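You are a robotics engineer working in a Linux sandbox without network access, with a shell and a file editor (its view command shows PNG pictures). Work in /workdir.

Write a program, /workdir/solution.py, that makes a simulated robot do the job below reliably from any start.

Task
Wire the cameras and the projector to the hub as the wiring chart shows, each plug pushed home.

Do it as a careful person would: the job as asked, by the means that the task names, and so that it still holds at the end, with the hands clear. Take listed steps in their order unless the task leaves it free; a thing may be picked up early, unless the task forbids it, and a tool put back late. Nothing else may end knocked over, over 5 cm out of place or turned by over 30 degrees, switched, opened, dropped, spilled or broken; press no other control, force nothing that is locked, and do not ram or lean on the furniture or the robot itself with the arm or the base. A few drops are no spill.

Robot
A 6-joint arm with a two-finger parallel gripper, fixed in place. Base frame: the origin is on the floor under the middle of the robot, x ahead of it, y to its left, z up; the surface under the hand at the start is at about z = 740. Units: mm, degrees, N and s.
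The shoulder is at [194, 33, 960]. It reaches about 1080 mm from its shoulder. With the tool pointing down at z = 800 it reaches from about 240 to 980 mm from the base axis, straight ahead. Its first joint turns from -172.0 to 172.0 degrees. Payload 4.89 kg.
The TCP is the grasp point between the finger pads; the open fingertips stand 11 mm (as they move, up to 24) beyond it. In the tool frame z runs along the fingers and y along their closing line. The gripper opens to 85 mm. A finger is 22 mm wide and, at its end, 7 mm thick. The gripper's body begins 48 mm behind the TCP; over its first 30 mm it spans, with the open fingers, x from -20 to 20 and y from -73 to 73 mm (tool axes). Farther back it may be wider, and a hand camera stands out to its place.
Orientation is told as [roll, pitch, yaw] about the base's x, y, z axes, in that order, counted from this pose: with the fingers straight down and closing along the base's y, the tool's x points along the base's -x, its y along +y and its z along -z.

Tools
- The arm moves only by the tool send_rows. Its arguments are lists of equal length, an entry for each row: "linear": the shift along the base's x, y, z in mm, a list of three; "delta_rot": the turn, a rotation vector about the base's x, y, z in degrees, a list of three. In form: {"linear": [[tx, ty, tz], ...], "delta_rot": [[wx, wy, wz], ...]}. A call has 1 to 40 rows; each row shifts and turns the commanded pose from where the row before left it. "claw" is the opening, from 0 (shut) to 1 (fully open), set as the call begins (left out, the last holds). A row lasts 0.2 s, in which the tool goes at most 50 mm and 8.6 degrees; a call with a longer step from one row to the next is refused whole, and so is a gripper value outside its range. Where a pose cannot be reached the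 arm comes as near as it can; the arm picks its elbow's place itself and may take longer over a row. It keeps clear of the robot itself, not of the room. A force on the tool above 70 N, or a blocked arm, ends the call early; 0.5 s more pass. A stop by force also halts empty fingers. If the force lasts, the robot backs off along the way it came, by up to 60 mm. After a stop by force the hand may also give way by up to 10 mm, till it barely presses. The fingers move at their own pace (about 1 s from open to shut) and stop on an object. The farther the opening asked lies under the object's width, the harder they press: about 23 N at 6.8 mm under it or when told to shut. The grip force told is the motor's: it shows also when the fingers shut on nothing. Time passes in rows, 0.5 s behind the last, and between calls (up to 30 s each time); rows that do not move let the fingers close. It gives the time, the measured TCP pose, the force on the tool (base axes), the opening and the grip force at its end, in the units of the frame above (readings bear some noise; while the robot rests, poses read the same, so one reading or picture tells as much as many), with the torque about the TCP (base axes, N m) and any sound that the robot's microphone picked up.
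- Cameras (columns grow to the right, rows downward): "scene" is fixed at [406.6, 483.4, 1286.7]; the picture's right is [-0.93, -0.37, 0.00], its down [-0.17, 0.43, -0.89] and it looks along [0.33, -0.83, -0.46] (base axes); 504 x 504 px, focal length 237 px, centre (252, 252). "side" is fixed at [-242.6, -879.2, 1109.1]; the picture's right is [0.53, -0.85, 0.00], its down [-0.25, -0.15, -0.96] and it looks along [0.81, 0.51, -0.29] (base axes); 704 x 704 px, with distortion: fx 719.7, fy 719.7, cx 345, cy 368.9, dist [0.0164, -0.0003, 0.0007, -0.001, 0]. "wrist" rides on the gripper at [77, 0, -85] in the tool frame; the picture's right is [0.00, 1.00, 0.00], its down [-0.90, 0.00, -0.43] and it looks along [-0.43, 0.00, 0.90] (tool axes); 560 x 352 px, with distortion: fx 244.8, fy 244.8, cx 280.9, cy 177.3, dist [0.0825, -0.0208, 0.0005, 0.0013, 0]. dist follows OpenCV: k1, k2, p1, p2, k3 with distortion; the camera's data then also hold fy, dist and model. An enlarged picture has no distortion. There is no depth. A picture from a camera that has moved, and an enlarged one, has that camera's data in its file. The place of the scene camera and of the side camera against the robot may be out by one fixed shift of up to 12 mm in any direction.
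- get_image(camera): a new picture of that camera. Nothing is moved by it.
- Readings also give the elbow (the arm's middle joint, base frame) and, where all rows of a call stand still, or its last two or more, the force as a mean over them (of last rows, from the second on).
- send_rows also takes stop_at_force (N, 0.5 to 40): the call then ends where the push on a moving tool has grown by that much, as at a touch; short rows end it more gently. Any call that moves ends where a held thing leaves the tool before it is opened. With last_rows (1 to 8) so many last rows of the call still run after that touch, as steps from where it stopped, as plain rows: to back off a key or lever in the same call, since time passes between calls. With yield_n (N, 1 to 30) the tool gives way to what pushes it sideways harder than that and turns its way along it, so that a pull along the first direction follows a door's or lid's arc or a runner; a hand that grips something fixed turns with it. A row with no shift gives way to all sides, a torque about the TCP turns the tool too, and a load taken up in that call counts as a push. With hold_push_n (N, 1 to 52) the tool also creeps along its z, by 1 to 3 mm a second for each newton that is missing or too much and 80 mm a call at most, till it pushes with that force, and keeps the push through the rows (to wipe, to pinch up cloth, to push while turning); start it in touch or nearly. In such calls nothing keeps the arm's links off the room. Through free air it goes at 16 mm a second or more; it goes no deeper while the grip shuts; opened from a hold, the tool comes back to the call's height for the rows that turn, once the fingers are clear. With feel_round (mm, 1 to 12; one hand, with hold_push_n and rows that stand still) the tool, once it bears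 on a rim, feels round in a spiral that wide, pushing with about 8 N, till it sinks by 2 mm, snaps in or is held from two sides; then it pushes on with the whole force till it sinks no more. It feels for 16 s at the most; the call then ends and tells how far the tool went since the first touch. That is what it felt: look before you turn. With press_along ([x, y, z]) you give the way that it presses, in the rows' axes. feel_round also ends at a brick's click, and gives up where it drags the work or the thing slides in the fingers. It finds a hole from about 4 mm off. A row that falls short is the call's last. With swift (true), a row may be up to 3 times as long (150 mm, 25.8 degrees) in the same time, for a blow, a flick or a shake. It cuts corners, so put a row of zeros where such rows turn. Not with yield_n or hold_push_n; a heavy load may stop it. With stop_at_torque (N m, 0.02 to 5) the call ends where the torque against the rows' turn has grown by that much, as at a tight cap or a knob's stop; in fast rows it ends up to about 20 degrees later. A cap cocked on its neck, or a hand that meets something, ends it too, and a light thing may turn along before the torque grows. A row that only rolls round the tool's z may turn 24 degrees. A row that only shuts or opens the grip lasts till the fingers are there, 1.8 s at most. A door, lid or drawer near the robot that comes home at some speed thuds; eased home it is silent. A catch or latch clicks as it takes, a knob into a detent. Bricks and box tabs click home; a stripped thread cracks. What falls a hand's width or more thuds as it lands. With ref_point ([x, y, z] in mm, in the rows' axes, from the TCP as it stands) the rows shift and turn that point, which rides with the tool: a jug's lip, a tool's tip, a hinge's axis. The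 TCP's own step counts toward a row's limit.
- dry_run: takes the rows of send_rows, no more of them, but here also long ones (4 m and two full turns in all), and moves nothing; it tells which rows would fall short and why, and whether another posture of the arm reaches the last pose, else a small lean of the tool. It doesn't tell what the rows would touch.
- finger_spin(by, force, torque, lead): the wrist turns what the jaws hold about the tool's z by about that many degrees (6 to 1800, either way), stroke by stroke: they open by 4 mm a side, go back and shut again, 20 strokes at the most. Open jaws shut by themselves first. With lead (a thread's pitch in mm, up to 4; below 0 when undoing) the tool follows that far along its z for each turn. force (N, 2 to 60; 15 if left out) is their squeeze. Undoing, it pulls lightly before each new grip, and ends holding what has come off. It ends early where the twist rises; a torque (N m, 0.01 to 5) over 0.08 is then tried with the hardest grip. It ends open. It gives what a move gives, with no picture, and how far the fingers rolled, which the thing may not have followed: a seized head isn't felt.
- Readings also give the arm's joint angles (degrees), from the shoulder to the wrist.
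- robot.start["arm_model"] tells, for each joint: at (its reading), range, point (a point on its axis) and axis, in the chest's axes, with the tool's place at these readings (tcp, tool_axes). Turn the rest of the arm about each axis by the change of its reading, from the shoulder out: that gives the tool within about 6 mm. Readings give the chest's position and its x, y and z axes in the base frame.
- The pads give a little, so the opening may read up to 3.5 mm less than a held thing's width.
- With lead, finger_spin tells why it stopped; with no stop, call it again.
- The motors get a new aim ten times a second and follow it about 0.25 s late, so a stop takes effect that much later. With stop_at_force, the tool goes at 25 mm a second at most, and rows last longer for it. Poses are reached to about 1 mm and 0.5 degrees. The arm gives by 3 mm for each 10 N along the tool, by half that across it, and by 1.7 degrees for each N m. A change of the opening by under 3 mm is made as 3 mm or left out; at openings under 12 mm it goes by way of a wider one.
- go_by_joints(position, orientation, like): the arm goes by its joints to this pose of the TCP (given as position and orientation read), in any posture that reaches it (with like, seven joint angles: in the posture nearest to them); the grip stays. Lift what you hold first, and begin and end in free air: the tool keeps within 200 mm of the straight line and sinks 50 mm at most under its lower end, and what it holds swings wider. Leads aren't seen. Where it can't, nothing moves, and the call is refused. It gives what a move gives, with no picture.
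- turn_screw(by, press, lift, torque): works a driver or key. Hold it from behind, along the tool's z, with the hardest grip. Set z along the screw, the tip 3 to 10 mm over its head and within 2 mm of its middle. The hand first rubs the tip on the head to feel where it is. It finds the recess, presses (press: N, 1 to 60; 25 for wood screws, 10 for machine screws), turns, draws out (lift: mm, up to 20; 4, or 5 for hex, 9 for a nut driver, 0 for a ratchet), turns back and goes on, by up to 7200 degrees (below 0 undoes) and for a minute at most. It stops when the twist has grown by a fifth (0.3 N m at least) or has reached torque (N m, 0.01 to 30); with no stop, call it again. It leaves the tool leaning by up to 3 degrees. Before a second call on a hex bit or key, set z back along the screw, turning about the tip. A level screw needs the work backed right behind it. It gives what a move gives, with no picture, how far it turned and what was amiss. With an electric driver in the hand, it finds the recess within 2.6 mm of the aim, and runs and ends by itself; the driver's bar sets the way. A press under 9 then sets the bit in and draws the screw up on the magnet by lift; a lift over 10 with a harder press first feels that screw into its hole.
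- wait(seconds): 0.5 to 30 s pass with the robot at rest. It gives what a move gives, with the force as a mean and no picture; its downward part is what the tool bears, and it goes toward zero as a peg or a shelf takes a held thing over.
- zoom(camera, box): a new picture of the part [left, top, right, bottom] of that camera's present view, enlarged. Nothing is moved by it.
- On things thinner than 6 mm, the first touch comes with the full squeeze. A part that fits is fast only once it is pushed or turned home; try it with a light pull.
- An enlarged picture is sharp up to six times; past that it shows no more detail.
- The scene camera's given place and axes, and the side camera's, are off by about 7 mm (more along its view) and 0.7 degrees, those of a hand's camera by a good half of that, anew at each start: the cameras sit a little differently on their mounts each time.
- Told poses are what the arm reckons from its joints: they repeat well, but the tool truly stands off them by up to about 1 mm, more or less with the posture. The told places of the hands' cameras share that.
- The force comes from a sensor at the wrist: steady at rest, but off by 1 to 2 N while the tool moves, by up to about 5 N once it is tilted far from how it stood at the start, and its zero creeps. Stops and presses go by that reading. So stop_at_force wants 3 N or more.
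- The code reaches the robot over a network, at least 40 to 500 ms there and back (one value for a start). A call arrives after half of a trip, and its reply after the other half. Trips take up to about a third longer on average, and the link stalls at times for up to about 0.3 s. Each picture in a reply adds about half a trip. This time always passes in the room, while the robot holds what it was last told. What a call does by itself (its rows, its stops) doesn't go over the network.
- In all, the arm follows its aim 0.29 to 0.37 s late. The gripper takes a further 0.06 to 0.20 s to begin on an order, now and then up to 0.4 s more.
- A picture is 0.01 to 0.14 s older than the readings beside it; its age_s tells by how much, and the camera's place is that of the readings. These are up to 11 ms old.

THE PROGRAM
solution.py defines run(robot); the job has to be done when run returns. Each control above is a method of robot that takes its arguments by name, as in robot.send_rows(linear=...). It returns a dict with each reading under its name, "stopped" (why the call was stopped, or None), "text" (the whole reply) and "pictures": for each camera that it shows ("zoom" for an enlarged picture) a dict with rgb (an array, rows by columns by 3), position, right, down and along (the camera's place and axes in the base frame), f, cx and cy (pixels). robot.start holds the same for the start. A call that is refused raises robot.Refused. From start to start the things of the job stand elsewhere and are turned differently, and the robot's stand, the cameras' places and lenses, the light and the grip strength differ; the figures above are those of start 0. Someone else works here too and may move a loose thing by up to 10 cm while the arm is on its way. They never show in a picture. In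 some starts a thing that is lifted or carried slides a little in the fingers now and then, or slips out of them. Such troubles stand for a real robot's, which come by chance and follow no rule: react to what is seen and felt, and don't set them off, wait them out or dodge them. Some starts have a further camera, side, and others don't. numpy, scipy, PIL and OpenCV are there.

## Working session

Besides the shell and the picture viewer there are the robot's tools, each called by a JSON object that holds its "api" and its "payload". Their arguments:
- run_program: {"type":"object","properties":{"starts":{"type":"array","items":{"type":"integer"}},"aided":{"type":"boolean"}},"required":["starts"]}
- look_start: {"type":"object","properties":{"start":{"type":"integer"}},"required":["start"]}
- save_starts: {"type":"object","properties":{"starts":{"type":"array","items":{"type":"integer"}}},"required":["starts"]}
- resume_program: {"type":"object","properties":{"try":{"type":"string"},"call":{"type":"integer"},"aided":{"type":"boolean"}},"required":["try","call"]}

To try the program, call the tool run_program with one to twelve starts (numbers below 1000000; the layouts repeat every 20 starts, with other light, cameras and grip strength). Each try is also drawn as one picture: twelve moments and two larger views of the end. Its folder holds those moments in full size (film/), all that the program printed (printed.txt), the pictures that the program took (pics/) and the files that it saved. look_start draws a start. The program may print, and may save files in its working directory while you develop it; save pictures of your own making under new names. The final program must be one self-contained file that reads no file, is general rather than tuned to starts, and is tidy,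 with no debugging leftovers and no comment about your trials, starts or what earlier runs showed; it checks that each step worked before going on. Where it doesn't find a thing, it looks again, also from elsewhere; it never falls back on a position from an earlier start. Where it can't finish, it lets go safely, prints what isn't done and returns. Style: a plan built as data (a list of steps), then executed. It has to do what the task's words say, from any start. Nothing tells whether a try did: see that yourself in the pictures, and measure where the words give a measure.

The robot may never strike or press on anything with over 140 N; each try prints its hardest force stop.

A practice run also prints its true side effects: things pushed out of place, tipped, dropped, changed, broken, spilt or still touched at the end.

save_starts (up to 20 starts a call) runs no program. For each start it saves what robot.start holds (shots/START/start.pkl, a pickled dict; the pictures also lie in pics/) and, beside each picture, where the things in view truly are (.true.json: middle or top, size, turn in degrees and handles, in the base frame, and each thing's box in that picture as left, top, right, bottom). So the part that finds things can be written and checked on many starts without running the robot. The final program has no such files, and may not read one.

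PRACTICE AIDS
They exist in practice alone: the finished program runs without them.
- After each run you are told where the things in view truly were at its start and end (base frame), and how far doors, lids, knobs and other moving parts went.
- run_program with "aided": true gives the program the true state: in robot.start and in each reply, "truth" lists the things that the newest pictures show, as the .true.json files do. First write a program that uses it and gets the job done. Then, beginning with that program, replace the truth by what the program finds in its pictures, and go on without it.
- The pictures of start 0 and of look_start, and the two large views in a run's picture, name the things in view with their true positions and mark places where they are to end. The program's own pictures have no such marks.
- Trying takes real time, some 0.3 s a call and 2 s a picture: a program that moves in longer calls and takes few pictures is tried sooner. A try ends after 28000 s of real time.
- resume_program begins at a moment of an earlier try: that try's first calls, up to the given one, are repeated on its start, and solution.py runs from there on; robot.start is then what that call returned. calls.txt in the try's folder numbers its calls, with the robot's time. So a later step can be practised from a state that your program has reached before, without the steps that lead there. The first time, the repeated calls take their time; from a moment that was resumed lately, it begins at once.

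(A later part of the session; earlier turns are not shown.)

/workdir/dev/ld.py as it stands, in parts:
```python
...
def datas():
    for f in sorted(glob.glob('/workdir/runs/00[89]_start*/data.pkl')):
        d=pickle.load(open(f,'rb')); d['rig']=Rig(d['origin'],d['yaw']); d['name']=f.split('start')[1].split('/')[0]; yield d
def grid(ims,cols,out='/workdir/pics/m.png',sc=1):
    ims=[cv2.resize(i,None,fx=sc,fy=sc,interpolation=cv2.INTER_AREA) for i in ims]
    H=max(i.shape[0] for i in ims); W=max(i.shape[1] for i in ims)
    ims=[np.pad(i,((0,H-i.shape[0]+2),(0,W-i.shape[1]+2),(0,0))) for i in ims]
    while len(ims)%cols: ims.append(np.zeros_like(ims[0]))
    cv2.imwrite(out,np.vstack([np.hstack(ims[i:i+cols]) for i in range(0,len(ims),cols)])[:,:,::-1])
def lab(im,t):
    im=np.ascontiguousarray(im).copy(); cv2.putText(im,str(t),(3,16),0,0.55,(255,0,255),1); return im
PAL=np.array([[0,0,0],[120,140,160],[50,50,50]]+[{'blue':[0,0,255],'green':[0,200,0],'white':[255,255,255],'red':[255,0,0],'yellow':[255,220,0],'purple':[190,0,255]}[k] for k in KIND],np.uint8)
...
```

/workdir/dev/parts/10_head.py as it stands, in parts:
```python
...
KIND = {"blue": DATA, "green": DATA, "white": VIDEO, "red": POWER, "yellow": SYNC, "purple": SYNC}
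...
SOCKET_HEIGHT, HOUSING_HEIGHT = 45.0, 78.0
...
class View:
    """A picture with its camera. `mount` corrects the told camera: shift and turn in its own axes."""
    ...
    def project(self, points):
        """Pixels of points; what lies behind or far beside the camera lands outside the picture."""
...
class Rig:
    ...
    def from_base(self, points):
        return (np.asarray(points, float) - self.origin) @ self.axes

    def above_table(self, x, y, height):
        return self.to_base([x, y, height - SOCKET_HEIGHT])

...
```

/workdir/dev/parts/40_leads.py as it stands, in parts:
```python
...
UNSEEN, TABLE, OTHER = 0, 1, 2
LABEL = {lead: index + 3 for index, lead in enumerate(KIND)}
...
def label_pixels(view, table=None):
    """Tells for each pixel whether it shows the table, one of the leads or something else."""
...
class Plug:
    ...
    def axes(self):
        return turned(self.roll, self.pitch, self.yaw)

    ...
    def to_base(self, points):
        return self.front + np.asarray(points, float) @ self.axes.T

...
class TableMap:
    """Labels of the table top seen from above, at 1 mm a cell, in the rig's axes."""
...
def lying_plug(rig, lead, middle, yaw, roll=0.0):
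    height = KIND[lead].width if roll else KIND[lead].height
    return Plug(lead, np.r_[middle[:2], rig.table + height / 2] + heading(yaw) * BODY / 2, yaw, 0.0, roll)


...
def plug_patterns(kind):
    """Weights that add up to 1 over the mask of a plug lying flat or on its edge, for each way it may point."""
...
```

```bash
cd /workdir && cat dev/parts/30_rig.py dev/parts/60_survey.py dev/parts/40_leads.py
```

```text
# ---------------------------------------------------------------- seeing the rig

def housing_pattern(yaw, cell):
    """Masks of the housings' tops and of what should be light round them, about the rig's middle."""
    span = np.arange(-380, 381, cell)
    local = np.stack([*np.meshgrid(span, span), np.zeros((len(span),) * 2)], -1) @ turned(0, 0, yaw)
    x, y = local[..., 0], local[..., 1] + RIG_MIDDLE
    right, left = HOUSINGS[0][0], HOUSINGS[-1][1]
    tops = np.zeros(x.shape, bool)
    for low, high, depth in HOUSINGS:
        tops |= (y > low) & (y < high) & (x > 0) & (x < depth)
    gaps = ~tops & (x > 0) & (x < 56) & (y > right - 40) & (y < left + 40)
    around = ~tops & ~gaps & (x > -90) & (x < 100) & (y > right - 40) & (y < left + 40)
    return [mask.astype(np.float32) / mask.sum() for mask in (tops, gaps, around)]


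def spot_rig(views, cell=6):
    """The best match of the row of dark housings in these (view, usable pixels), and its score."""
    span = np.arange(-1200, 1201, cell)
    x, y = np.meshgrid(span, span)
    plane = np.stack([x, y, np.full(x.shape, TABLE_Z + HOUSING_HEIGHT)], -1)
    dark, seen = np.zeros(x.shape, np.float32), np.zeros(x.shape, np.float32)
    for view, usable in views:
        value = cv2.medianBlur(view.rgb.max(2), 3).astype(np.float32)
        level = value / np.percentile(value, 75)
        darkness = np.clip((0.72 - level) / 0.15, 0, 1) * np.clip((level - 0.08) / 0.06, 0, 1)
        dark += view.sample(darkness.astype(np.float32) * usable, plane)
        seen += view.sample(usable, plane)
    evidence = ((2 * dark - seen) / np.maximum(seen, 1)).astype(np.float32)
    within_reach = (np.hypot(x, y) > 400) & (np.hypot(x, y) < 1050)
    best = (-np.inf, None)
    for yaw in np.arange(-180, 180, 2.0):
        tops, gaps, around = housing_pattern(yaw, cell)
        score = cv2.filter2D(evidence, -1, tops - 0.35 * gaps - 0.65 * around, borderType=cv2.BORDER_CONSTANT) / 2
        facing = x * heading(yaw)[0] + y * heading(yaw)[1] > 0.8 * np.hypot(x, y)
        score[~(within_reach & facing)] = -1
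        index = np.unravel_index(score.argmax(), score.shape)
        if score[index] > best[0]:
            middle = np.array([x[index], y[index], TABLE_Z + SOCKET_HEIGHT])
            best = (float(score[index]), Rig(middle - RIG_MIDDLE * heading(yaw + 90), float(yaw)))
    return best[1], best[0]


def draw_outline(canvas, kind, middle, cell):
    """Draws the light line that runs round a socket."""
    y, z = np.meshgrid(*((np.arange(n) - m) * cell for n, m in zip(canvas.shape[::-1], middle)))
    half_y, half_z = kind.tip_width / 2 + 1.05, kind.tip_height / 2 + 1.05
    if half_y == half_z:
        distance = np.hypot(y, z) - half_y
    else:
        distance = np.maximum(np.abs(y) - half_y, np.abs(z) - half_z)
    canvas += np.exp(-0.5 * (distance / max(0.45, cell)) ** 2)


def face_lines(view, rig, y_span, z_span, cell):
    """The thin light lines on a patch of the rig's face, seen squarely."""
    y, z = np.meshgrid(np.arange(y_span[0], y_span[1] + cell / 2, cell),
                       np.arange(z_span[0], z_span[1] + cell / 2, cell))
    grey = view.sample(view.rgb.min(2), rig.to_base(np.stack([0 * y, y, z], -1)))
    size = 2 * int(1.3 / cell) + 1
    return cv2.morphologyEx(grey, cv2.MORPH_TOPHAT, np.ones((size, size), np.uint8)).astype(np.float32)


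def lock_on_hub(view, rig, cell=0.6):
    """Matches the hub's row of sockets near a rough place of the rig. Returns the rig and the score."""
    names = [name for name in SOCKET_Y if name.startswith("HUB")]
    middle = np.mean([SOCKET_Y[name] for name in names])
    pattern = np.zeros((2 * int(8 / cell) + 1, 2 * int(110 / cell) + 1), np.float32)
    pattern_middle = (np.array(pattern.shape[::-1]) - 1) / 2
    for name in names:
        draw_outline(pattern, SOCKET_KIND[name], pattern_middle + [(SOCKET_Y[name] - middle) / cell, 0], cell)
    best = (-np.inf, None)
    for turn in np.arange(-7, 7.1, 1.0):
        for depth in np.arange(-48, 49, 4.0):
            yaw = rig.yaw + turn
            trial = Rig(rig.to_base([depth, middle, 0]) - middle * heading(yaw + 90), yaw)
            lines = face_lines(view, trial, (middle - 170, middle + 170), (-22, 22), cell)
            _, score, _, corner = cv2.minMaxLoc(cv2.matchTemplate(lines, pattern, cv2.TM_CCOEFF_NORMED))
            if score > best[0]:
                y, z = (corner + pattern_middle) * cell - [170, 22]
                best = (score, Rig(trial.to_base([0, y, z]), yaw))
    return best[1], best[0]


def find_socket(view, rig, name, reach, cell=0.2):
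    """The middle of a socket's outline on the rig's face, sought within `reach` mm, or None."""
    kind = SOCKET_KIND[name]
    half = np.round((np.array([kind.tip_width, kind.tip_height]) / 2 + 2.6) / cell).astype(int)
    pattern = np.zeros(2 * half[::-1] + 1, np.float32)
    draw_outline(pattern, kind, half, cell)
    wide, high = half * cell + reach
    lines = face_lines(view, rig, (SOCKET_Y[name] - wide, SOCKET_Y[name] + wide), (-high, high), cell)
    match = cv2.matchTemplate(lines, pattern, cv2.TM_CCOEFF_NORMED)
    _, score, _, (column, row) = cv2.minMaxLoc(match)
    if score < 0.7 or not (0 < column < match.shape[1] - 1 and 0 < row < match.shape[0] - 1):
        return None
    peak = np.array([column, row], float)
    for axis, (a, b, c) in enumerate((match[row, column - 1:column + 2], match[row - 1:row + 2, column])):
        peak[axis] += 0.5 * (a - c) / min(a - 2 * b + c, -1e-6)
    y, z = peak * cell - reach
    return rig.to_base([0, SOCKET_Y[name] + y, z])


def fit_rig(pictures, rig, mount, reach):
    """Fits the rig's place and the camera's mount to the sockets in the pictures.

    Returns both, and the names of the sockets that were seen where the fit has them.
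    """
    seen = []
    for picture in pictures:
        view = View(picture, mount)
        for name in SOCKET_Y:
            place = find_socket(view, rig, name, reach)
            if place is not None:
                seen.append((picture, name, view.project(place)))
    if len(seen) < 3:
        raise Trouble("the sockets are not in sight")

    def misses(values):
        trial = Rig(values[:3], values[3])
        views = {id(picture): View(picture, values[4:]) for picture in pictures}
        found = []
        for picture, name, pixel in seen:
            view, place = views[id(picture)], trial.socket(name)
            found.append((view.project(place) - pixel) * np.linalg.norm(place - view.origin) / view.focal)
        return np.array(found)

    def cost(values):
        doubts = np.r_[values[4:7] / 6.0, values[7:] / 0.5, (values[2] - TABLE_Z - SOCKET_HEIGHT) / 10.0]
        return np.r_[misses(values).ravel() / 0.2, doubts]

    values = least_squares(cost, np.r_[rig.origin, rig.yaw, mount], loss="soft_l1", f_scale=2.0).x
    fitting = np.linalg.norm(misses(values), axis=1) < 1.2
    return Rig(values[:3], float(values[3])), values[4:], [name for (_, name, _), ok in zip(seen, fitting) if ok]


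# ---------------------------------------------------------------- finding the rig

SAFE_Z = TABLE_Z + 190.0
LOOKOUT_Z = TABLE_Z + 330.0

# Views of the sockets: along the rail, then the tool's distance, side step and height, its turn, pitch and roll.
SOCKET_VIEWS = [
    (95, 70, 0, 110, 0, -35, 0),
    (95, 45, 25, 100, -30, -30, 0),
    (95, 45, -25, 100, 30, -30, 0),
    (95, 70, 0, 80, 0, -5, 0),
    (95, 50, 0, 110, 0, -25, 20),
    (95, 50, 0, 110, 0, -25, -20),
    (-70, 50, 0, 100, 0, -35, 0),
    (240, 50, 0, 100, 0, -35, 0),
    (390, 50, 0, 100, 0, -35, 0),
]


def lookout(arm, position, yaw):
    """Looks down from high over a place; returns the view with its usable pixels."""
    position = np.r_[position[:2], LOOKOUT_Z]
    arm.go(arm.shifted(UP * max(0.0, LOOKOUT_Z - arm.aim.position[2])),
           *arc(arm, Pose(position, arm.wound(position, yaw))), opening=FULL_OPENING)
    view = arm.look()
    return view, view.free_of_hand()


def arc(arm, goal):
    """Poses that lead to the goal round the robot's foot instead of over it."""
    start, end = ((pose.position - arm.pivot)[:2] for pose in (arm.aim, goal))
    count = int(abs(yaw_of(end) - yaw_of(start)) // 25) + 1
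    poses = []
    for share in np.arange(1, count) / count:
        radius = np.interp(share, [0, 1], [np.linalg.norm(start), np.linalg.norm(end)])
        way = heading(np.interp(share, [0, 1], [yaw_of(start), yaw_of(end)]))
        position = np.r_[(arm.pivot + radius * way)[:2], goal.position[2]]
        poses.append(Pose(position, np.interp(share, [0, 1], [arm.aim.yaw, goal.yaw])))
    return poses + [goal]


def view_sockets(arm, rig, along, back, aside, height, turn, pitch, roll):
    position = rig.above_table(-back, along + aside, height)
    arm.go(Pose(position, arm.wound(position, rig.yaw + turn), pitch, roll))
    arm.grip(FULL_OPENING)
    return arm.look_at(rig.to_base([0, along, 0]), 200.0).picture


def rig_guesses(arm):
    """Yields rough places of the rig: from the fixed camera first, then from looks all round."""
    scene = View(arm.robot.start["pictures"]["scene"])
    yield spot_rig([(scene, np.ones(scene.rgb.shape[:2], np.float32))])[0]
    ahead = yaw_of(arm.aim.position - arm.pivot)
    for turn in (0, 40, -40, 80, -80):
        way = float(np.clip(ahead + turn, -130, 130))
        rig, score = spot_rig([lookout(arm, arm.pivot + 520 * heading(way), way)])
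        if score > 0.35:
            yield rig


def locate_rig(arm):
    """Finds the rig, and calibrates the hand camera on its sockets."""
    for guess in rig_guesses(arm):
        looks = [lookout(arm, guess.to_base([-110, RIG_MIDDLE + side, 0]), guess.yaw) for side in (130, -130)]
        rig, score = spot_rig(looks)
        if score < 0.45:
            continue
        position = rig.above_table(-90, 95, 140)
        arm.go(Pose(np.r_[position[:2], LOOKOUT_Z], arm.wound(position, rig.yaw)))
        arm.go(Pose(position, arm.aim.yaw, -32))
        rig, score = lock_on_hub(arm.look_at(rig.to_base([0, 95, 0]), 340.0), rig)
        if score < 0.4:
            continue
        pictures = [view_sockets(arm, rig, *where) for where in SOCKET_VIEWS]
        try:
            for count, reach in ((3, 9.0), (len(pictures), 7.0), (len(pictures), 2.0)):
                rig, arm.mount, seen = fit_rig(pictures[:count], rig, arm.mount, reach)
        except Trouble:
            seen = []
        if len(seen) >= 16 and len(set(seen)) >= 9:
            arm.go(Pose(np.r_[arm.aim.position[:2], SAFE_Z], arm.aim.yaw))
            return rig
        arm.mount = np.zeros(6)
    raise Trouble("the rig was not found")


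# ---------------------------------------------------------------- seeing the leads

UNSEEN, TABLE, OTHER = 0, 1, 2
LABEL = {lead: index + 3 for index, lead in enumerate(KIND)}
# Hues of the leads once the table's colour is divided out.
HUES = {"red": (-25, 17), "yellow": (20, 65), "green": (95, 165), "blue": (205, 250), "purple": (260, 320)}


def table_colour(view):
    """The colour of the table in a picture that shows mostly table."""
    pixels = view.rgb[::4, ::4].reshape(-1, 3).astype(np.float32) + 1
    blueness = pixels[:, 2] / pixels[:, 0]
    likely = (blueness > 1.03) & (blueness < 1.7) & (pixels[:, 1] > 0.6 * np.percentile(pixels[:, 1], 90))
    return np.median(pixels[likely] if likely.mean() > 0.05 else pixels, axis=0)


def label_pixels(view, table=None):
    """Tells for each pixel whether it shows the table, one of the leads or something else."""
    table = table_colour(view) if table is None else table
    colour = cv2.GaussianBlur(view.rgb.astype(np.float32), (0, 0), 0.8) / table.astype(np.float32)
    hue, saturation, value = cv2.split(cv2.cvtColor(colour, cv2.COLOR_RGB2HSV))
    chroma = saturation * value
    labels = np.full(hue.shape, OTHER, np.uint8)
    labels[(value > 0.42) & ((saturation < 0.1) | ((chroma < 0.2) & (np.abs(hue - 205) < 40)))] = TABLE
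    for lead, (low, high) in HUES.items():
        least = 0.38 if lead in ("red", "yellow") else 0.22
        labels[((hue - low) % 360 < high - low) & (saturation > least) & (chroma > 0.2)] = LABEL[lead]
    warm = np.isin(labels, [LABEL["red"], LABEL["yellow"]]).astype(np.uint8)
    beside_warm = cv2.dilate(warm, np.ones((5, 5), np.uint8)) > 0
    pale = (hue > 5) & (hue < 60) & (saturation > 0.09) & (saturation <= 0.38) & (value > 0.6)
    labels[pale & ~beside_warm] = LABEL["white"]
    return labels


@dataclass
class Plug:
    """A plug's pose: the middle of its body's front, and its turn. Its x axis points along the tip."""
    lead: str
    front: np.ndarray
    yaw: float
    pitch: float = 0.0
    roll: float = 0.0

    @property
    def kind(self):
        return KIND[self.lead]

    @property
    def axes(self):
        return turned(self.roll, self.pitch, self.yaw)

    @property
    def middle(self):
        return self.to_base([-BODY / 2, 0, 0])

    @property
    def on_edge(self):
        return self.kind.width > self.kind.height and abs(wrap(2 * self.roll)) > 70

    @property
    def breadth(self):
        """Its width as seen from above."""
        roll = np.radians(self.roll)
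        return self.kind.width * abs(np.cos(roll)) + self.kind.height * abs(np.sin(roll))

    def to_base(self, points):
        return self.front + np.asarray(points, float) @ self.axes.T

    def nudged(self, change):
        """Shifted (forward, left, up) and turned (yaw, pitch, roll) about its middle."""
        moved = replace(self, yaw=self.yaw + change[3], pitch=self.pitch + change[4], roll=self.roll + change[5])
        middle = self.middle + turned(0, 0, self.yaw) @ change[:3]
        return replace(moved, front=middle + moved.axes[:, 0] * BODY / 2)

    def carried(self, before, after):
        """Where it is when the tool that holds it goes from one pose to another."""
        turn = tool_axes(after) @ tool_axes(before).T
        roll, pitch, yaw = Rotation.from_matrix(turn @ self.axes).as_euler("xyz", degrees=True)
        return Plug(self.lead, after.position + turn @ (self.front - before.position), yaw, pitch, roll)


def plug_solids(kind):
    """Corner points of a plug's body and of the sleeve behind it, in the plug's axes."""
    angles = np.radians(np.repeat([0, 90, 180, 270], 4) + np.tile([0, 30, 60, 90], 4))
    rim = np.c_[np.cos(angles), np.sin(angles)]
    corner = np.repeat([[1, 1], [-1, 1], [-1, -1], [1, -1]], 4, axis=0)

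    def section(x, inset):
        half = np.array([kind.width, kind.height]) / 2 - inset
        return np.c_[np.full(16, x), corner * (half - 1.8) + 1.8 * rim]

    body = np.vstack([section(0, 0.5), section(-0.7, 0), section(2 - BODY, 0), section(-BODY, 1.6)])
    sleeve = np.vstack([np.c_[np.full(16, -BODY), 3.7 * rim], np.c_[np.full(16, -BODY - SLEEVE), 2.7 * rim]])
    return body, sleeve


def hull_of(view, points):
    return cv2.convexHull(view.project(points).astype(np.float32))


def plug_outline(view, plug):
    """Points of the plug (in its axes) that lie on its outline in the view, and their outward normals."""
    solids = plug_solids(plug.kind)
    hulls = [hull_of(view, plug.to_base(solid)) for solid in solids]
    points, normals = [], []
    for solid, other in zip(solids, hulls[::-1]):
        pixels = view.project(plug.to_base(solid))
        order = cv2.convexHull(pixels.astype(np.float32), returnPoints=False).ravel()
        for a, b in zip(order, np.roll(order, -1)):
            along = pixels[b] - pixels[a]
            normal = np.array([along[1], -along[0]]) / max(np.linalg.norm(along), 1e-6)
            normal *= np.sign(normal @ (pixels[a] - pixels.mean(0)))
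            count = int(np.ceil(np.linalg.norm(solid[b] - solid[a]) / 0.9))
            for share in (np.arange(count) + 0.5) / max(count, 1):
                point, pixel = solid[a] + share * (solid[b] - solid[a]), pixels[a] + share * along
                covered = cv2.pointPolygonTest(other, tuple(pixel + 2 * normal), False) >= 0
                if point[0] > 0.3 - BODY - SLEEVE and not covered:
                    points.append(point)
                    normals.append(normal)
    return np.array(points), np.array(normals)


def fit_plug(sights, guess, doubt, usable=None):
    """Fits a plug's outline to its colour in (view, labels) pairs.

    `doubt` tells how far the guess may be out in the terms of Plug.nudged; `usable` picks the outline's
    points that count. Returns the plug and the share of its outline that was found.
    """
    masks = [cv2.GaussianBlur((labels == LABEL[guess.lead]).astype(np.float32), (0, 0), 1.0) for _, labels in sights]
    values, share = np.zeros(7), 0.0
    for reach in (5.0, 3.0, 1.8, 1.0, 1.0):
        plug, matches, total = guess.nudged(values), [], 0
        for (view, _), mask in zip(sights, masks):
            points, normals = plug_outline(view, plug)
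            if usable is not None:
                points, normals = points[usable(points)], normals[usable(points)]
            scale = view.focal[0] / ((plug.middle - view.origin) @ view.axes[2])
            steps = np.linspace(-reach, reach, 61) * scale
            pixels = view.project(plug.to_base(points))
            lines = (pixels[:, None] + steps[:, None] * normals[:, None]).astype(np.float32)
            level = cv2.remap(mask, lines[..., 0], lines[..., 1], cv2.INTER_LINEAR, borderMode=cv2.BORDER_REPLICATE)
            falls = (level[:, :-1] >= 0.5) & (level[:, 1:] < 0.5)
            nearest = np.where(falls, np.abs(steps[:-1]), np.inf).argmin(1)
            found = falls.any(1)
            edges = pixels + (steps[nearest] + (steps[1] - steps[0]) / 2)[:, None] * normals
            matches.append((view, points[found], normals[found], edges[found], scale))
            total += len(points)

        def misses(trial):
            moved = guess.nudged(trial)
            return np.concatenate([((view.project(moved.to_base(points)) - edges) * normals).sum(1) / scale + trial[6]
                                   for view, points, normals, edges, scale in matches])

        def cost(trial):
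            miss = misses(trial) / (0.25 * reach)
            return np.r_[0.5 * np.sign(miss) * np.sqrt(np.log1p(miss ** 2)), trial / np.r_[doubt, 0.2]]

        values = least_squares(cost, values, diff_step=None, max_nfev=12, x_scale=np.r_[doubt, 0.2]).x
        share = float((np.abs(misses(values)) < 0.5).sum() / max(total, 1))
    return guess.nudged(values), share


class TableMap:
    """Labels of the table top seen from above, at 1 mm a cell, in the rig's axes."""

    def __init__(self, rig, sights, x_span=(-380, 0), y_span=(-330, 690), height=6.0):
        self.rig, self.height = rig, height
        self.corner = np.array([x_span[0], y_span[0]], float)
        x, y = np.meshgrid(np.arange(*x_span), np.arange(*y_span), indexing="ij")
        points = rig.to_base(np.stack([x, y, np.full(x.shape, height - SOCKET_HEIGHT)], -1))
        self.labels = np.full(x.shape, UNSEEN, np.uint8)
        nearest = np.full(x.shape, np.inf)
        for view, labels in sights:
            pixels = view.project(points).astype(np.float32)
            seen = cv2.remap(labels, pixels[..., 0], pixels[..., 1], cv2.INTER_NEAREST, borderValue=UNSEEN)
            distance = np.where(seen != UNSEEN, np.linalg.norm(points - view.origin, axis=-1), np.inf)
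            self.labels = np.where(distance < nearest, seen, self.labels)
            nearest = np.minimum(distance, nearest)

    def place_of(self, cell):
        return self.rig.above_table(*(self.corner + cell), self.height)

    def values_at(self, image, points):
        cells = np.round(self.rig.from_base(points)[..., :2] - self.corner).astype(int)
        inside = ((cells >= 0) & (cells < image.shape)).all(-1)
        cells = np.clip(cells, 0, np.array(image.shape) - 1)
        return image[cells[..., 0], cells[..., 1]] * inside

    def labels_at(self, points):
        return self.values_at(self.labels, points)

    def plugs(self, lead):
        """The loose plugs of a lead, the best match first."""
        mask = (self.labels == LABEL[lead]).astype(np.uint8)
        depth = cv2.distanceTransform(cv2.morphologyEx(mask, cv2.MORPH_CLOSE, np.ones((3, 3), np.uint8)), cv2.DIST_L2, 5)
        blobs, _ = ndimage.label((depth > 3.8) & (ndimage.maximum_filter(depth, 15) < 15))
        padded = np.pad(mask.astype(np.float32), 45)
        found = []
        for rows, columns in ndimage.find_objects(blobs):
            if max(rows.stop - rows.start, columns.stop - columns.start) > 90:
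                continue
            window = padded[rows.start:rows.stop + 90, columns.start:columns.stop + 90]
            for roll, yaw, pattern in plug_patterns(KIND[lead]):
                match = cv2.matchTemplate(window, pattern, cv2.TM_CCORR)
                for cell in np.argwhere((match > 0.5) & (match == ndimage.maximum_filter(match, 15))):
                    found.append((match[tuple(cell)], cell + [rows.start - 5, columns.start - 5], roll, yaw))
        plugs = []
        for _, cell, roll, yaw in sorted(found, key=lambda entry: -entry[0]):
            middle = self.place_of(cell)
            if all(np.linalg.norm((middle - plug.middle)[:2]) > 15 for plug in plugs):
                plugs.append(lying_plug(self.rig, lead, middle, self.rig.yaw + yaw, roll))
        return plugs


def lying_plug(rig, lead, middle, yaw, roll=0.0):
    height = KIND[lead].width if roll else KIND[lead].height
    return Plug(lead, np.r_[middle[:2], rig.table + height / 2] + heading(yaw) * BODY / 2, yaw, 0.0, roll)


@lru_cache(maxsize=None)
def plug_patterns(kind):
    """Weights that add up to 1 over the mask of a plug lying flat or on its edge, for each way it may point."""
    x, y = np.meshgrid(np.arange(-40, 41), np.arange(-40, 41), indexing="ij")
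    patterns = []
    for roll, width in {0.0: kind.width, 90.0: kind.height}.items():
        if roll and kind.width == kind.height:
            continue
        for yaw in np.arange(0, 360, 6.0):
            along = x * heading(yaw)[0] + y * heading(yaw)[1]
            aside = np.abs(y * heading(yaw)[0] - x * heading(yaw)[1])
            body = (np.abs(along) < BODY / 2) & (aside < width / 2)
            tail = (along <= -BODY / 2) & (along > -BODY / 2 - 20) & (aside < 2.2)
            flanks = (np.abs(along) < BODY / 2) & (aside > width / 2 + 1.5) & (aside < width / 2 + 5)
            neck = (along < -BODY / 2 - 2) & (along > -BODY / 2 - 12) & (aside > 5) & (aside < width / 2 + 3)
            ahead = (along > BODY / 2 + 2) & (along < BODY / 2 + 18) & (aside < width / 2)
            if kind == VIDEO:
                ahead &= (along > BODY / 2 + kind.tip + 2) | (aside > kind.tip_width / 2 + 1.5)
            parts = ((body, 0.75), (tail, 0.25), (flanks, -0.4), (neck, -0.3), (ahead, -0.3))
            patterns.append((roll, yaw, sum(w * m / m.sum() for m, w in parts).astype(np.float32)))
    return patterns
```

```bash
cd /workdir && cat dev/ld.py dev/v3.py dev/x_collect.py dev/base.py dev/mont.py; ls runs/009_start2 runs/009_start2/pics | head -50; nproc; free -g
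```

```text
import sys,pickle,glob,time,json,os
exec(''.join(open(f).read() for f in sorted(glob.glob('/workdir/dev/parts/*.py'))))
def datas():
    for f in sorted(glob.glob('/workdir/runs/00[89]_start*/data.pkl')):
        d=pickle.load(open(f,'rb')); d['rig']=Rig(d['origin'],d['yaw']); d['name']=f.split('start')[1].split('/')[0]; yield d
def grid(ims,cols,out='/workdir/pics/m.png',sc=1):
    ims=[cv2.resize(i,None,fx=sc,fy=sc,interpolation=cv2.INTER_AREA) for i in ims]
    H=max(i.shape[0] for i in ims); W=max(i.shape[1] for i in ims)
    ims=[np.pad(i,((0,H-i.shape[0]+2),(0,W-i.shape[1]+2),(0,0))) for i in ims]
    while len(ims)%cols: ims.append(np.zeros_like(ims[0]))
    cv2.imwrite(out,np.vstack([np.hstack(ims[i:i+cols]) for i in range(0,len(ims),cols)])[:,:,::-1])
def lab(im,t):
    im=np.ascontiguousarray(im).copy(); cv2.putText(im,str(t),(3,16),0,0.55,(255,0,255),1); return im
PAL=np.array([[0,0,0],[120,140,160],[50,50,50]]+[{'blue':[0,0,255],'green':[0,200,0],'white':[255,255,255],'red':[255,0,0],'yellow':[255,220,0],'purple':[190,0,255]}[k] for k in KIND],np.uint8)
def draw_fit(v,plug,col=(255,0,255)):
    im=v.rgb.copy(); pts,_=plug_outline(v,plug)
    for u in v.project(plug.to_base(pts)): cv2.circle(im,tuple(np.round(u*8).astype(int)),8,col,-1,cv2.LINE_AA,3)
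    return im
exec(open('/workdir/dev/ld.py').read())
ims=[];E=[]
for d in datas():
    rig=d['rig']; vs=[View(p,d['mount']) for p in d['over']]; t0=time.time()
    M=TableMap(rig,[(v,label_pixels(v)) for v in vs]); im=PAL[M.labels]; out=[]
    P={l:M.plugs(l) for l in KIND}; t1=time.time()-t0
    for l in KIND:
        for p in P[l]:
            a=(rig.from_base(p.middle)[:2]-M.corner)[::-1]; b=(rig.from_base(p.to_base([20,0,0]))[:2]-M.corner)[::-1]
            cv2.line(im,tuple(a.astype(int)),tuple(b.astype(int)),(0,255,255) if not p.roll else (255,128,0),2)
    ims.append(lab(im,d['name']))
    for t,a,b in d['close']:
        l=t['name'].split()[0]; c=np.array(t['centre'])
        if not P[l]: print('none',l); continue
        g=min(P[l],key=lambda p:np.linalg.norm(p.middle-c))
        S=[(v,label_pixels(v)) for v in (View(a,d['mount']),View(b,d['mount']))]; t0=time.time()
        p,sh=fit_plug(S,g,[5,5,3,10,6,10]); k=p.kind
        e=(p.to_base([(k.tip-37)/2,0,0])-c)@turned(0,0,p.yaw); e[2]=p.middle[2]-rig.table-k.height/2
        E.append([*e,wrap(2*(p.yaw-t['yaw']-90))/2,p.pitch,p.roll,sh,time.time()-t0])
        if sh<0.8 or abs(e).max()>1.3 or abs(p.pitch)>2: print(d['name'],l,np.round(E[-1],1),t['tilt'])
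    print(d['name'],{l:len(P[l]) for l in P if len(P[l])!=2},round(t1,1))
print(np.percentile(E,[0,10,50,90,100],axis=0).round(2))
grid(ims,3,sc=0.6)
import pickle
def run(robot):
    arm=Arm(robot)
    _l,_s,_f=lock_on_hub,spot_rig,fit_rig
    def L(*a):
        r=_l(*a); print('lock',r[0].origin.round(1),r[0].yaw,round(r[1],2)); return r
    def S(*a):
        r=_s(*a); print('spot',r[0].origin.round(1),r[0].yaw,round(r[1],2)); return r
    keep={}
    def F(*a):
        r=_f(*a); keep['cal']=a[0]; print('fit',r[0].origin.round(1),round(r[0].yaw,2),r[1].round(2),len(r[2]),len(set(r[2]))); return r
    globals().update(lock_on_hub=L,spot_rig=S,fit_rig=F)
    rig=locate_rig(arm)
    data=dict(origin=rig.origin,yaw=rig.yaw,mount=arm.mount,cal=[dict(p) for p in keep['cal']],over=[],close=[])
    truth={}
    for y in (430,190,-50):
        p=rig.above_table(-160+15,y,300); arm.go(Pose(p,arm.wound(p,rig.yaw),8))
        v=arm.look([120,5,440,206]); data['over'].append(dict(v.picture))
        for t in robot.get_image(camera='wrist').get('truth',[]): truth[(t['name'],tuple(t['centre']))]=t
    data['truth']=list(truth.values())
    done=set()
    for t in sorted(truth.values(),key=lambda t:t['centre'][1]):
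        if 'plug' not in t['name'] or (t['name'] in done and t['name'] not in('white plug','blue plug')): continue
        done.add(t['name'])
        c=np.array(t['centre']); y=t['yaw']+90
        if abs(wrap(y-rig.yaw-90))>90: y-=180
        yw=arm.wound(c,y)
        if yw is None: continue
        arm.go(Pose(c+heading(y)*70+UP*110,yw),opening=32); arm.grip(32); a=arm.look_at(c,130)
        arm.go(Pose(c-heading(y)*10+UP*95,yw)); arm.grip(32); b=arm.look_at(c,110)
        data['close'].append((t,dict(a.picture),dict(b.picture)))
    pickle.dump(data,open('data.pkl','wb'))
import numpy as np, cv2, pickle, time
from scipy.spatial.transform import Rotation as Rot
R0 = np.diag([-1.0, 1.0, -1.0])
def rot_of(rpy):
    return Rot.from_euler('xyz', rpy, degrees=True).as_matrix() @ R0
class Arm:
    def __init__(s, robot):
        s.r = robot; s.last = robot.start
        s.p = np.array(s.last['position'], float); s.R = rot_of(s.last['orientation']); s.n=0; s.log=[]
    def go(s, p, rpy=None, step=45, **kw):
        p = np.array(p, float); R = s.R if rpy is None else rot_of(rpy)
        d = p - s.p; w = Rot.from_matrix(R @ s.R.T).as_rotvec(degrees=True)
        n = int(max(1, np.ceil(np.linalg.norm(d)/step), np.ceil(np.linalg.norm(w)/8)))
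        t=time.time()
        s.last = s.r.send_rows(linear=[list(d/n)]*n, delta_rot=[list(w/n)]*n, **kw)
        s.p, s.R = p, R
        if s.last['stopped']:
            s.p = np.array(s.last['position'], float); s.R = rot_of(s.last['orientation'])
        if getattr(s,'v',0): print('go', np.round(p,1), '->', s.last['position'], s.last['orientation'], s.last['contact_force'], s.last['torque'], s.last['grip_width'], s.last['stopped'])
        return s.last
    def pic(s, name, box=None, cam='wrist'):
        t=time.time()
        r = s.r.get_image(camera=cam) if box is None else s.r.zoom(camera=cam, box=box)
        p = dict(list(r['pictures'].values())[0])
        p['tcp']=s.last['position']; p['rpy']=s.last['orientation']

        pickle.dump(p, open(name+'.pkl','wb')); cv2.imwrite(name+'.png', p['rgb'][:,:,::-1])
        return r
def dirv(y): return np.array([np.cos(np.radians(y)),np.sin(np.radians(y)),0.])
Z=np.array([0,0,1.])
import sys, cv2, numpy as np, os
out=sys.argv[1]; cols=int(sys.argv[2]); fs=sys.argv[3:]
sc=float(os.environ.get('S',1))
ims=[]
for f in fs:
    im=cv2.imread(f); im=cv2.resize(im,None,fx=sc,fy=sc,interpolation=cv2.INTER_CUBIC if sc>1 else cv2.INTER_AREA)
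    cv2.putText(im,os.path.basename(f)[:-4],(3,13),0,0.45,(0,0,255),1); ims.append(im)
H=max(i.shape[0] for i in ims); W=max(i.shape[1] for i in ims)
ims=[np.pad(i,((0,H-i.shape[0]),(0,W-i.shape[1]),(0,0))) for i in ims]
while len(ims)%cols: ims.append(np.zeros_like(ims[0]))
cv2.imwrite(out,np.vstack([np.hstack(ims[i:i+cols]) for i in range(0,len(ims),cols)]))
runs/009_start2:
calls.txt
data.pkl
film
film.png
pics
printed.txt
solution.py

runs/009_start2/pics:
000_scene.json
000_scene.png
000_side.json
000_side.png
000_wrist.json
000_wrist.png
002_wrist.json
002_wrist.png
005_wrist.json
005_wrist.png
009_zoom.json
009_zoom.png
014_zoom.json
014_zoom.png
019_zoom.json
019_zoom.png
024_zoom.json
024_zoom.png
029_zoom.json
029_zoom.png
033_zoom.json
033_zoom.png
038_zoom.json
038_zoom.png
043_zoom.json
043_zoom.png
048_zoom.json
048_zoom.png
053_zoom.json
053_zoom.png
057_zoom.json
057_zoom.png
058_wrist.json
058_wrist.png
060_zoom.json
060_zoom.png
062_wrist.json
062_wrist.png
064_zoom.json
064_zoom.png
2
               total        used        free      shared  buff/cache   available
Mem:               3           0           3           0           0           3
Swap:              0           0           0
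```

View /workdir/start0/pics/000_scene.png

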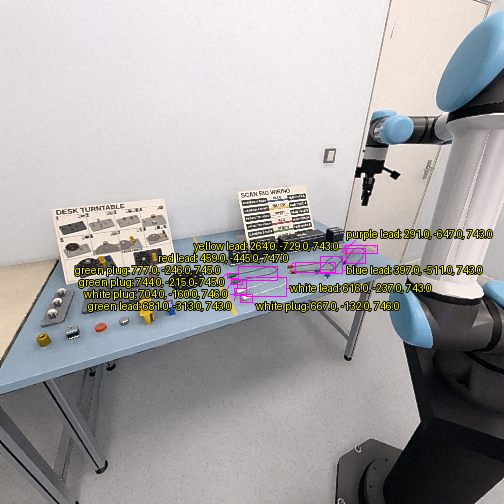

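View /workdir/start0/pics/000_wrist.png

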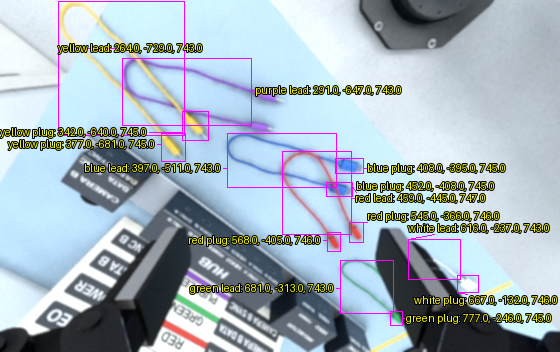

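```bash
cd /workdir && python3 dev/v3.py 2>&1 | tail -40
```

```text
18 {'blue': 4, 'green': 4, 'white': 4, 'red': 3, 'yellow': 4, 'purple': 3} 1.2
2 yellow [-0.3  0.2 -0.2 -0.1  3.6  0.8  1.   0.1] 90
2 red [ -0.6   0.3   1.1 -26.9   2.8   4.1   0.9   0.1] 90
2 green [-0.8 -0.4  1.1 -0.2  2.4 -0.2  1.   0.1] 90
2 white [-0.1 -0.6  1.  -0.3  2.1  0.4  0.9  0.1] 90
2 white [-0.1  0.1  0.4 -0.5  2.4 -0.1  0.9  0.1] 90
2 {'blue': 4, 'white': 8, 'red': 6, 'yellow': 3, 'purple': 4} 1.3
23 yellow [-0.  -0.3  0.3  0.   3.  -0.8  1.   0.1] 90
23 red [-0.1 -0.8  0.1 -0.5  2.8 -0.3  1.   0.1] 90
23 blue [-0.2 -0.2  0.4 -0.1  2.8 -0.5  1.   0.1] 88
23 green [ 0.4 -0.3  0.2 -0.6  2.1 -0.7  1.   0.1] 90
23 white [ 0.3  0.2  0.  -0.6 -0.9 -1.   0.7  0.1] 90
23 white [ 0.5 -0.7 -0.1  0.5  2.  -0.3  0.7  0.1] 90
23 {'blue': 4, 'green': 4, 'white': 4, 'red': 3, 'yellow': 5, 'purple': 4} 1.0
4 yellow [ 0.   0.4  0.6  0.2  2.8 -0.1  1.   0.1] 90
4 red [-0.6  0.8  0.6  0.6  2.2  0.1  1.   0.1] 90
4 white [-0.7  1.1  0.4 -0.1  3.8  0.5  0.9  0.1] 90
4 white [-0.3  1.4  1.1 -0.1  3.1  0.2  0.9  0.1] 90
4 {'blue': 3, 'green': 3, 'white': 3, 'red': 3, 'yellow': 4, 'purple': 3} 1.0
6 yellow [-0.1 45.6 -0.   0.5  0.2  7.5  1.   0.1] 90
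6 red [-0.7 -0.6  1.1  0.4  2.2 -0.6  1.   0.1] 90
6 blue [-0.7 -0.5  0.3 -0.1  2.3 -0.1  1.   0.1] 90
6 green [-1.2  1.7 -0.3  5.8  6.6 93.9  0.5  0.1] 90
6 white [-0.  -0.1  1.3  0.3  1.1  0.8  0.9  0.1] 90
6 {'blue': 3, 'green': 4, 'white': 5, 'red': 3, 'yellow': 1, 'purple': 4} 0.9
7 green [ 0.7 -0.6  0.8  0.3  2.9 -0.6  0.9  0.1] 90
7 {'white': 5, 'red': 3, 'yellow': 4, 'purple': 4} 1.1
9 white [-0.9 -0.9  0.4  0.1  2.5  0.1  0.9  0.1] 90
9 white [-0.1 -0.5 -0.1  0.1  2.2  0.   0.9  0.1] 90
9 {'blue': 4, 'green': 3, 'white': 4, 'yellow': 3, 'purple': 4} 1.1
[[-1.690e+00 -4.648e+01 -6.600e-01 -2.694e+01 -1.040e+00 -1.096e+01
   1.300e-01  7.000e-02]
 [-7.300e-01 -8.600e-01 -2.000e-01 -5.000e-01  3.000e-01 -1.000e+00
   8.800e-01  8.000e-02]
 [-7.000e-02 -1.400e-01  3.700e-01 -2.000e-02  1.660e+00 -2.000e-02
   9.700e-01  9.000e-02]
 [ 5.600e-01  1.120e+00  1.060e+00  4.700e-01  3.030e+00  1.520e+00
   9.900e-01  1.000e-01]
 [ 1.160e+00  4.705e+01  2.100e+00  1.583e+01  6.560e+00  9.395e+01
   1.000e+00  1.100e-01]]
```

View /workdir/pics/m.png

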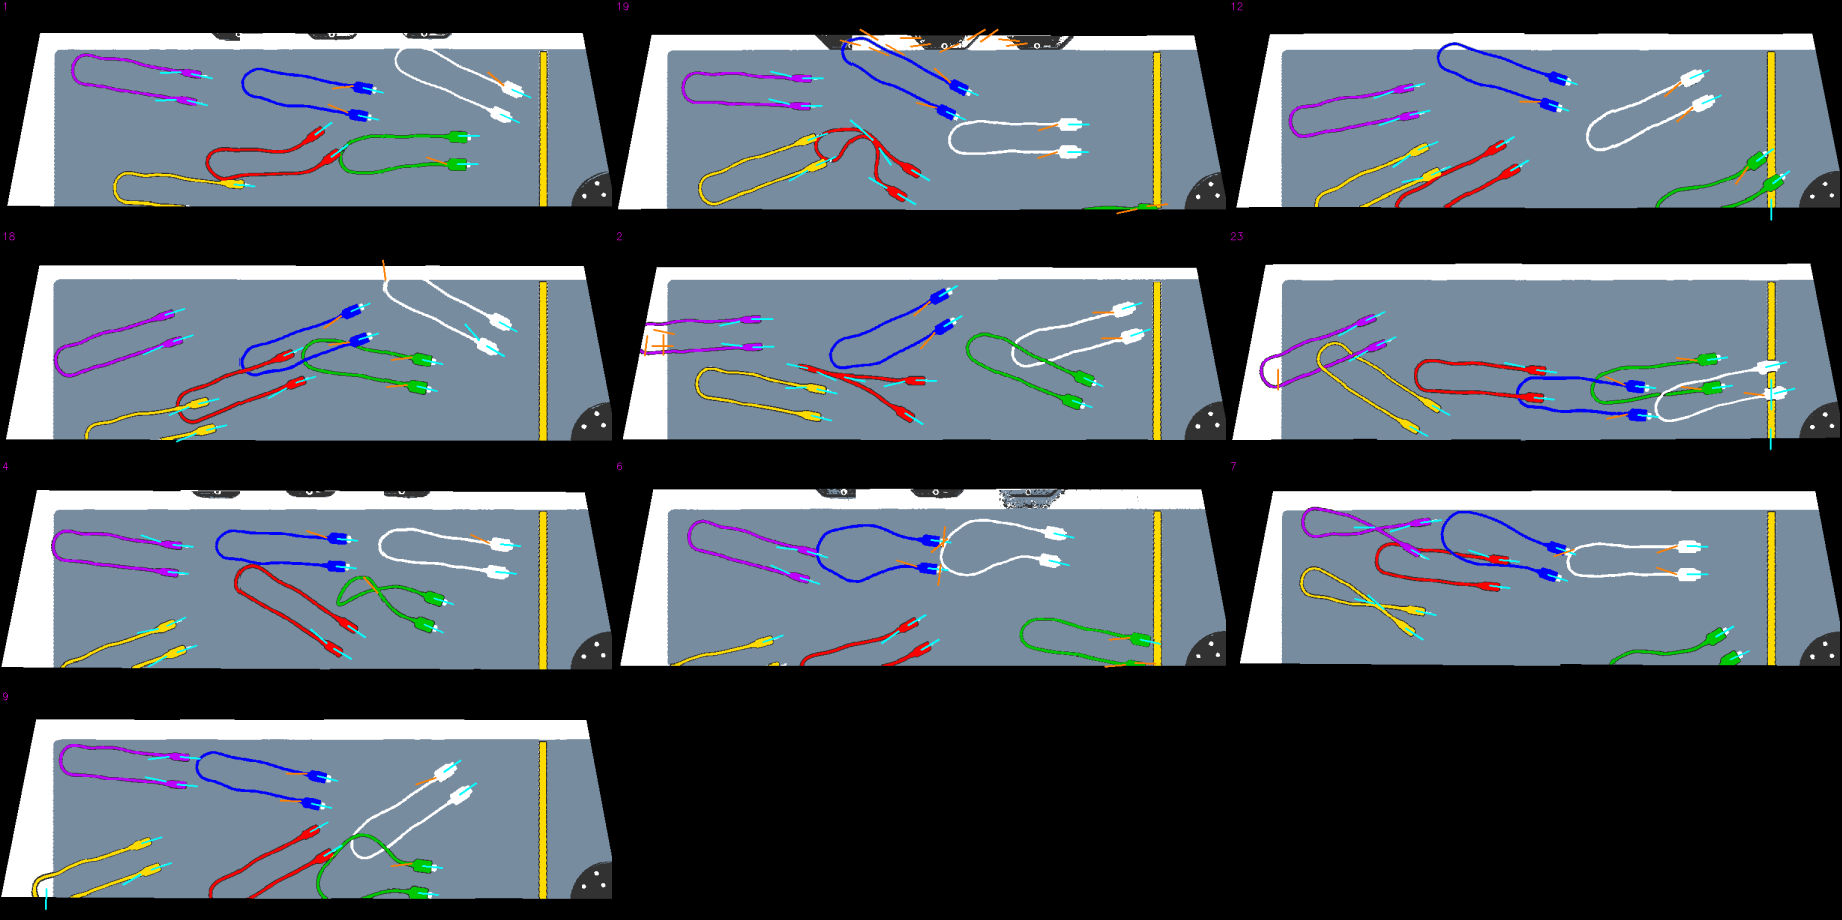

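```bash
cd /workdir && python3 - <<'EOF'
import re
p='dev/parts/40_leads.py'
s=open(p).read()
old=s[s.index("class TableMap:"):s.index("def lying_plug")]
new='''class TableMap:
    """Labels of the table top seen from above, at 1 mm a cell, in the rig's axes."""

    def __init__(self, rig, sights, x_span=(-400, 0), y_span=(-330, 690), height=6.0):
        self.rig, self.height = rig, height
        self.corner = np.array([x_span[0], y_span[0]], float)
        x, y = np.meshgrid(np.arange(*x_span), np.arange(*y_span), indexing="ij")
        points = rig.to_base(np.stack([x, y, np.full(x.shape, height - SOCKET_HEIGHT)], -1))
        self.labels = np.full(x.shape, UNSEEN, np.uint8)
        nearest = np.full(x.shape, np.inf)
        for view, labels in sights:
            pixels = view.project(points).astype(np.float32)
            seen = cv2.remap(labels, pixels[..., 0], pixels[..., 1], cv2.INTER_NEAREST, borderValue=UNSEEN)
            distance = np.where(seen != UNSEEN, np.linalg.norm(points - view.origin, axis=-1), np.inf)
            self.labels = np.where(distance < nearest, seen, self.labels)
            nearest = np.minimum(distance, nearest)
        self.top = self.table_top()

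    def table_top(self):
        """1 where the table is: the hull of the largest patch of its colour."""
        bare = cv2.morphologyEx((self.labels == TABLE).astype(np.uint8), cv2.MORPH_OPEN, np.ones((7, 7), np.uint8))
        patches, count = ndimage.label(cv2.dilate(bare, np.ones((15, 15), np.uint8)))
        top = np.zeros_like(bare)
        if count:
            largest = patches == 1 + np.argmax(np.bincount(patches.ravel())[1:])
            cv2.fillConvexPoly(top, cv2.convexHull(cv2.findNonZero(bare * largest)), 1)
        return top

    def place_of(self, cell):
        return self.rig.above_table(*(self.corner + cell), self.height)

    def values_at(self, image, points):
        cells = np.round(self.rig.from_base(points)[..., :2] - self.corner).astype(int)
        inside = ((cells >= 0) & (cells < image.shape)).all(-1)
        cells = np.clip(cells, 0, np.array(image.shape) - 1)
        return image[cells[..., 0], cells[..., 1]] * inside

    def labels_at(self, points):
        return self.values_at(self.labels, points)

    def plugs(self, lead):
        """What looks like a loose plug of a lead: (score, plug), the best match first."""
        mask = (self.labels == LABEL[lead]).astype(np.uint8)
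        if lead == "white":
            mask &= self.top
        mask = cv2.morphologyEx(mask, cv2.MORPH_CLOSE, np.ones((3, 3), np.uint8))
        blobs, _ = ndimage.label(cv2.distanceTransform(mask, cv2.DIST_L2, 5) > 3.8)
        padded = np.pad(mask.astype(np.float32), 45)
        found = []
        for rows, columns in ndimage.find_objects(blobs):
            window = padded[rows.start:rows.stop + 90, columns.start:columns.stop + 90]
            for roll, yaw, pattern in plug_patterns(KIND[lead]):
                match = cv2.matchTemplate(window, pattern, cv2.TM_CCORR)
                for cell in np.argwhere((match > 0.5) & (match == ndimage.maximum_filter(match, 15))):
                    found.append((float(match[tuple(cell)]), cell + [rows.start - 5, columns.start - 5], roll, yaw))
        plugs = []
        for score, cell, roll, yaw in sorted(found, key=lambda entry: -entry[0]):
            middle = self.place_of(cell)
            apart = [np.abs((middle - plug.to_base([-18, 0, 0])) @ plug.axes)[:2] for _, plug in plugs]
            if all(along > 28 or aside > 9 for along, aside in apart):
                plugs.append((score, lying_plug(self.rig, lead, middle, self.rig.yaw + yaw, roll)))
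        return plugs


'''
s=s.replace(old,new)
open(p,'w').write(s)
EOF
cat > dev/v4.py <<'EOF'
exec(open('/workdir/dev/ld.py').read())
ims=[]
for d in datas():
    rig=d['rig']; vs=[View(p,d['mount']) for p in d['over']]; t0=time.time()
    M=TableMap(rig,[(v,label_pixels(v)) for v in vs]); im=PAL[M.labels]; im[M.top==0]//=2
    P={l:M.plugs(l) for l in KIND}; t1=time.time()-t0
    print(d['name'],round(t1,1),' | '.join(l[0]+' '+' '.join('%.2f%s'%(s,'e' if p.roll else '') for s,p in P[l]) for l in KIND))
    for l in KIND:
        for s,p in P[l]:
            a=(rig.from_base(p.middle)[:2]-M.corner)[::-1]; b=(rig.from_base(p.to_base([20,0,0]))[:2]-M.corner)[::-1]
            cv2.line(im,tuple(a.astype(int)),tuple(b.astype(int)),(0,255,255) if not p.roll else (255,128,0),2)
    ims.append(lab(im,d['name']))
grid(ims,3,sc=0.6)
EOF
python3 dev/v4.py
```

```text
1 1.0 b 0.99 0.99 | g 1.00 0.95 | w 0.98 0.98 | r 0.99 0.97 | y 0.99 0.95 0.93 0.70 0.67 0.66 0.66 0.64 | p 0.96 0.94
19 1.0 b 0.97 0.96 | g 0.75e | w 1.00 0.98 | r 0.98 0.97 0.65 0.59 | y 0.96 0.96 0.95 0.93 0.68 0.68 0.68 0.67 | p 0.96 0.95
12 1.5 b 0.98 0.98 | g 0.99 0.97 | w 0.99 0.99 | r 0.99 0.99 | y 0.98 0.98 0.97 0.95 0.74 0.69 0.69 0.69 | p 0.98 0.98
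18 1.4 b 0.99 0.97 0.52e | g 0.99 0.98 | w 0.98 0.97 0.50e | r 0.96 0.94 | y 0.98 0.97 0.97 0.96 0.70 0.70 0.70 0.70 0.69 0.69 | p 0.98 0.97
2 1.3 b 0.97 0.97 | g 0.99 0.96 | w 0.99 0.98 | r 0.98 0.96 0.71 0.71 | y 0.97 0.97 0.97 0.95 0.67 0.67 0.67 0.67 0.67 | p 0.95 0.94
23 1.1 b 0.97 0.96 | g 0.99 0.96 | w 0.95 0.93 | r 0.98 0.97 | y 0.99 0.98 0.97 0.96 0.94 0.92 0.70 0.67 | p 0.95 0.94
4 1.1 b 0.99 0.98 | g 0.95 0.94 0.53e | w 0.98 0.98 | r 0.97 0.96 | y 0.97 0.96 0.95 0.93 0.69 0.69 0.68 0.67 0.66 | p 0.97 0.96
6 1.5 b 0.99 0.99 | g 0.99 0.76e | w 0.99 0.98 0.69e 0.67e 0.66e 0.65e 0.65e 0.65 0.65e 0.61e 0.60 0.60e 0.58 0.58 0.57 0.55 0.52e 0.52 | r 0.97 0.97 | y 0.96 0.96 0.94 0.70 0.69 0.68 0.68 0.65 | p 0.96 0.96
7 1.2 b 0.99 0.98 | g 0.98 0.73 | w 1.00 1.00 0.59e | r 0.97 0.97 | y 0.98 0.97 0.96 0.94 0.70 0.69 0.69 0.68 0.64 0.62 | p 0.97 0.94 0.58
9 1.1 b 0.98 0.98 | g 0.99 0.96 | w 0.98 0.98 | r 0.98 0.96 | y 0.98 0.98 0.96 0.92 0.68 0.68 0.68 0.68 0.64 | p 0.98 0.98
```

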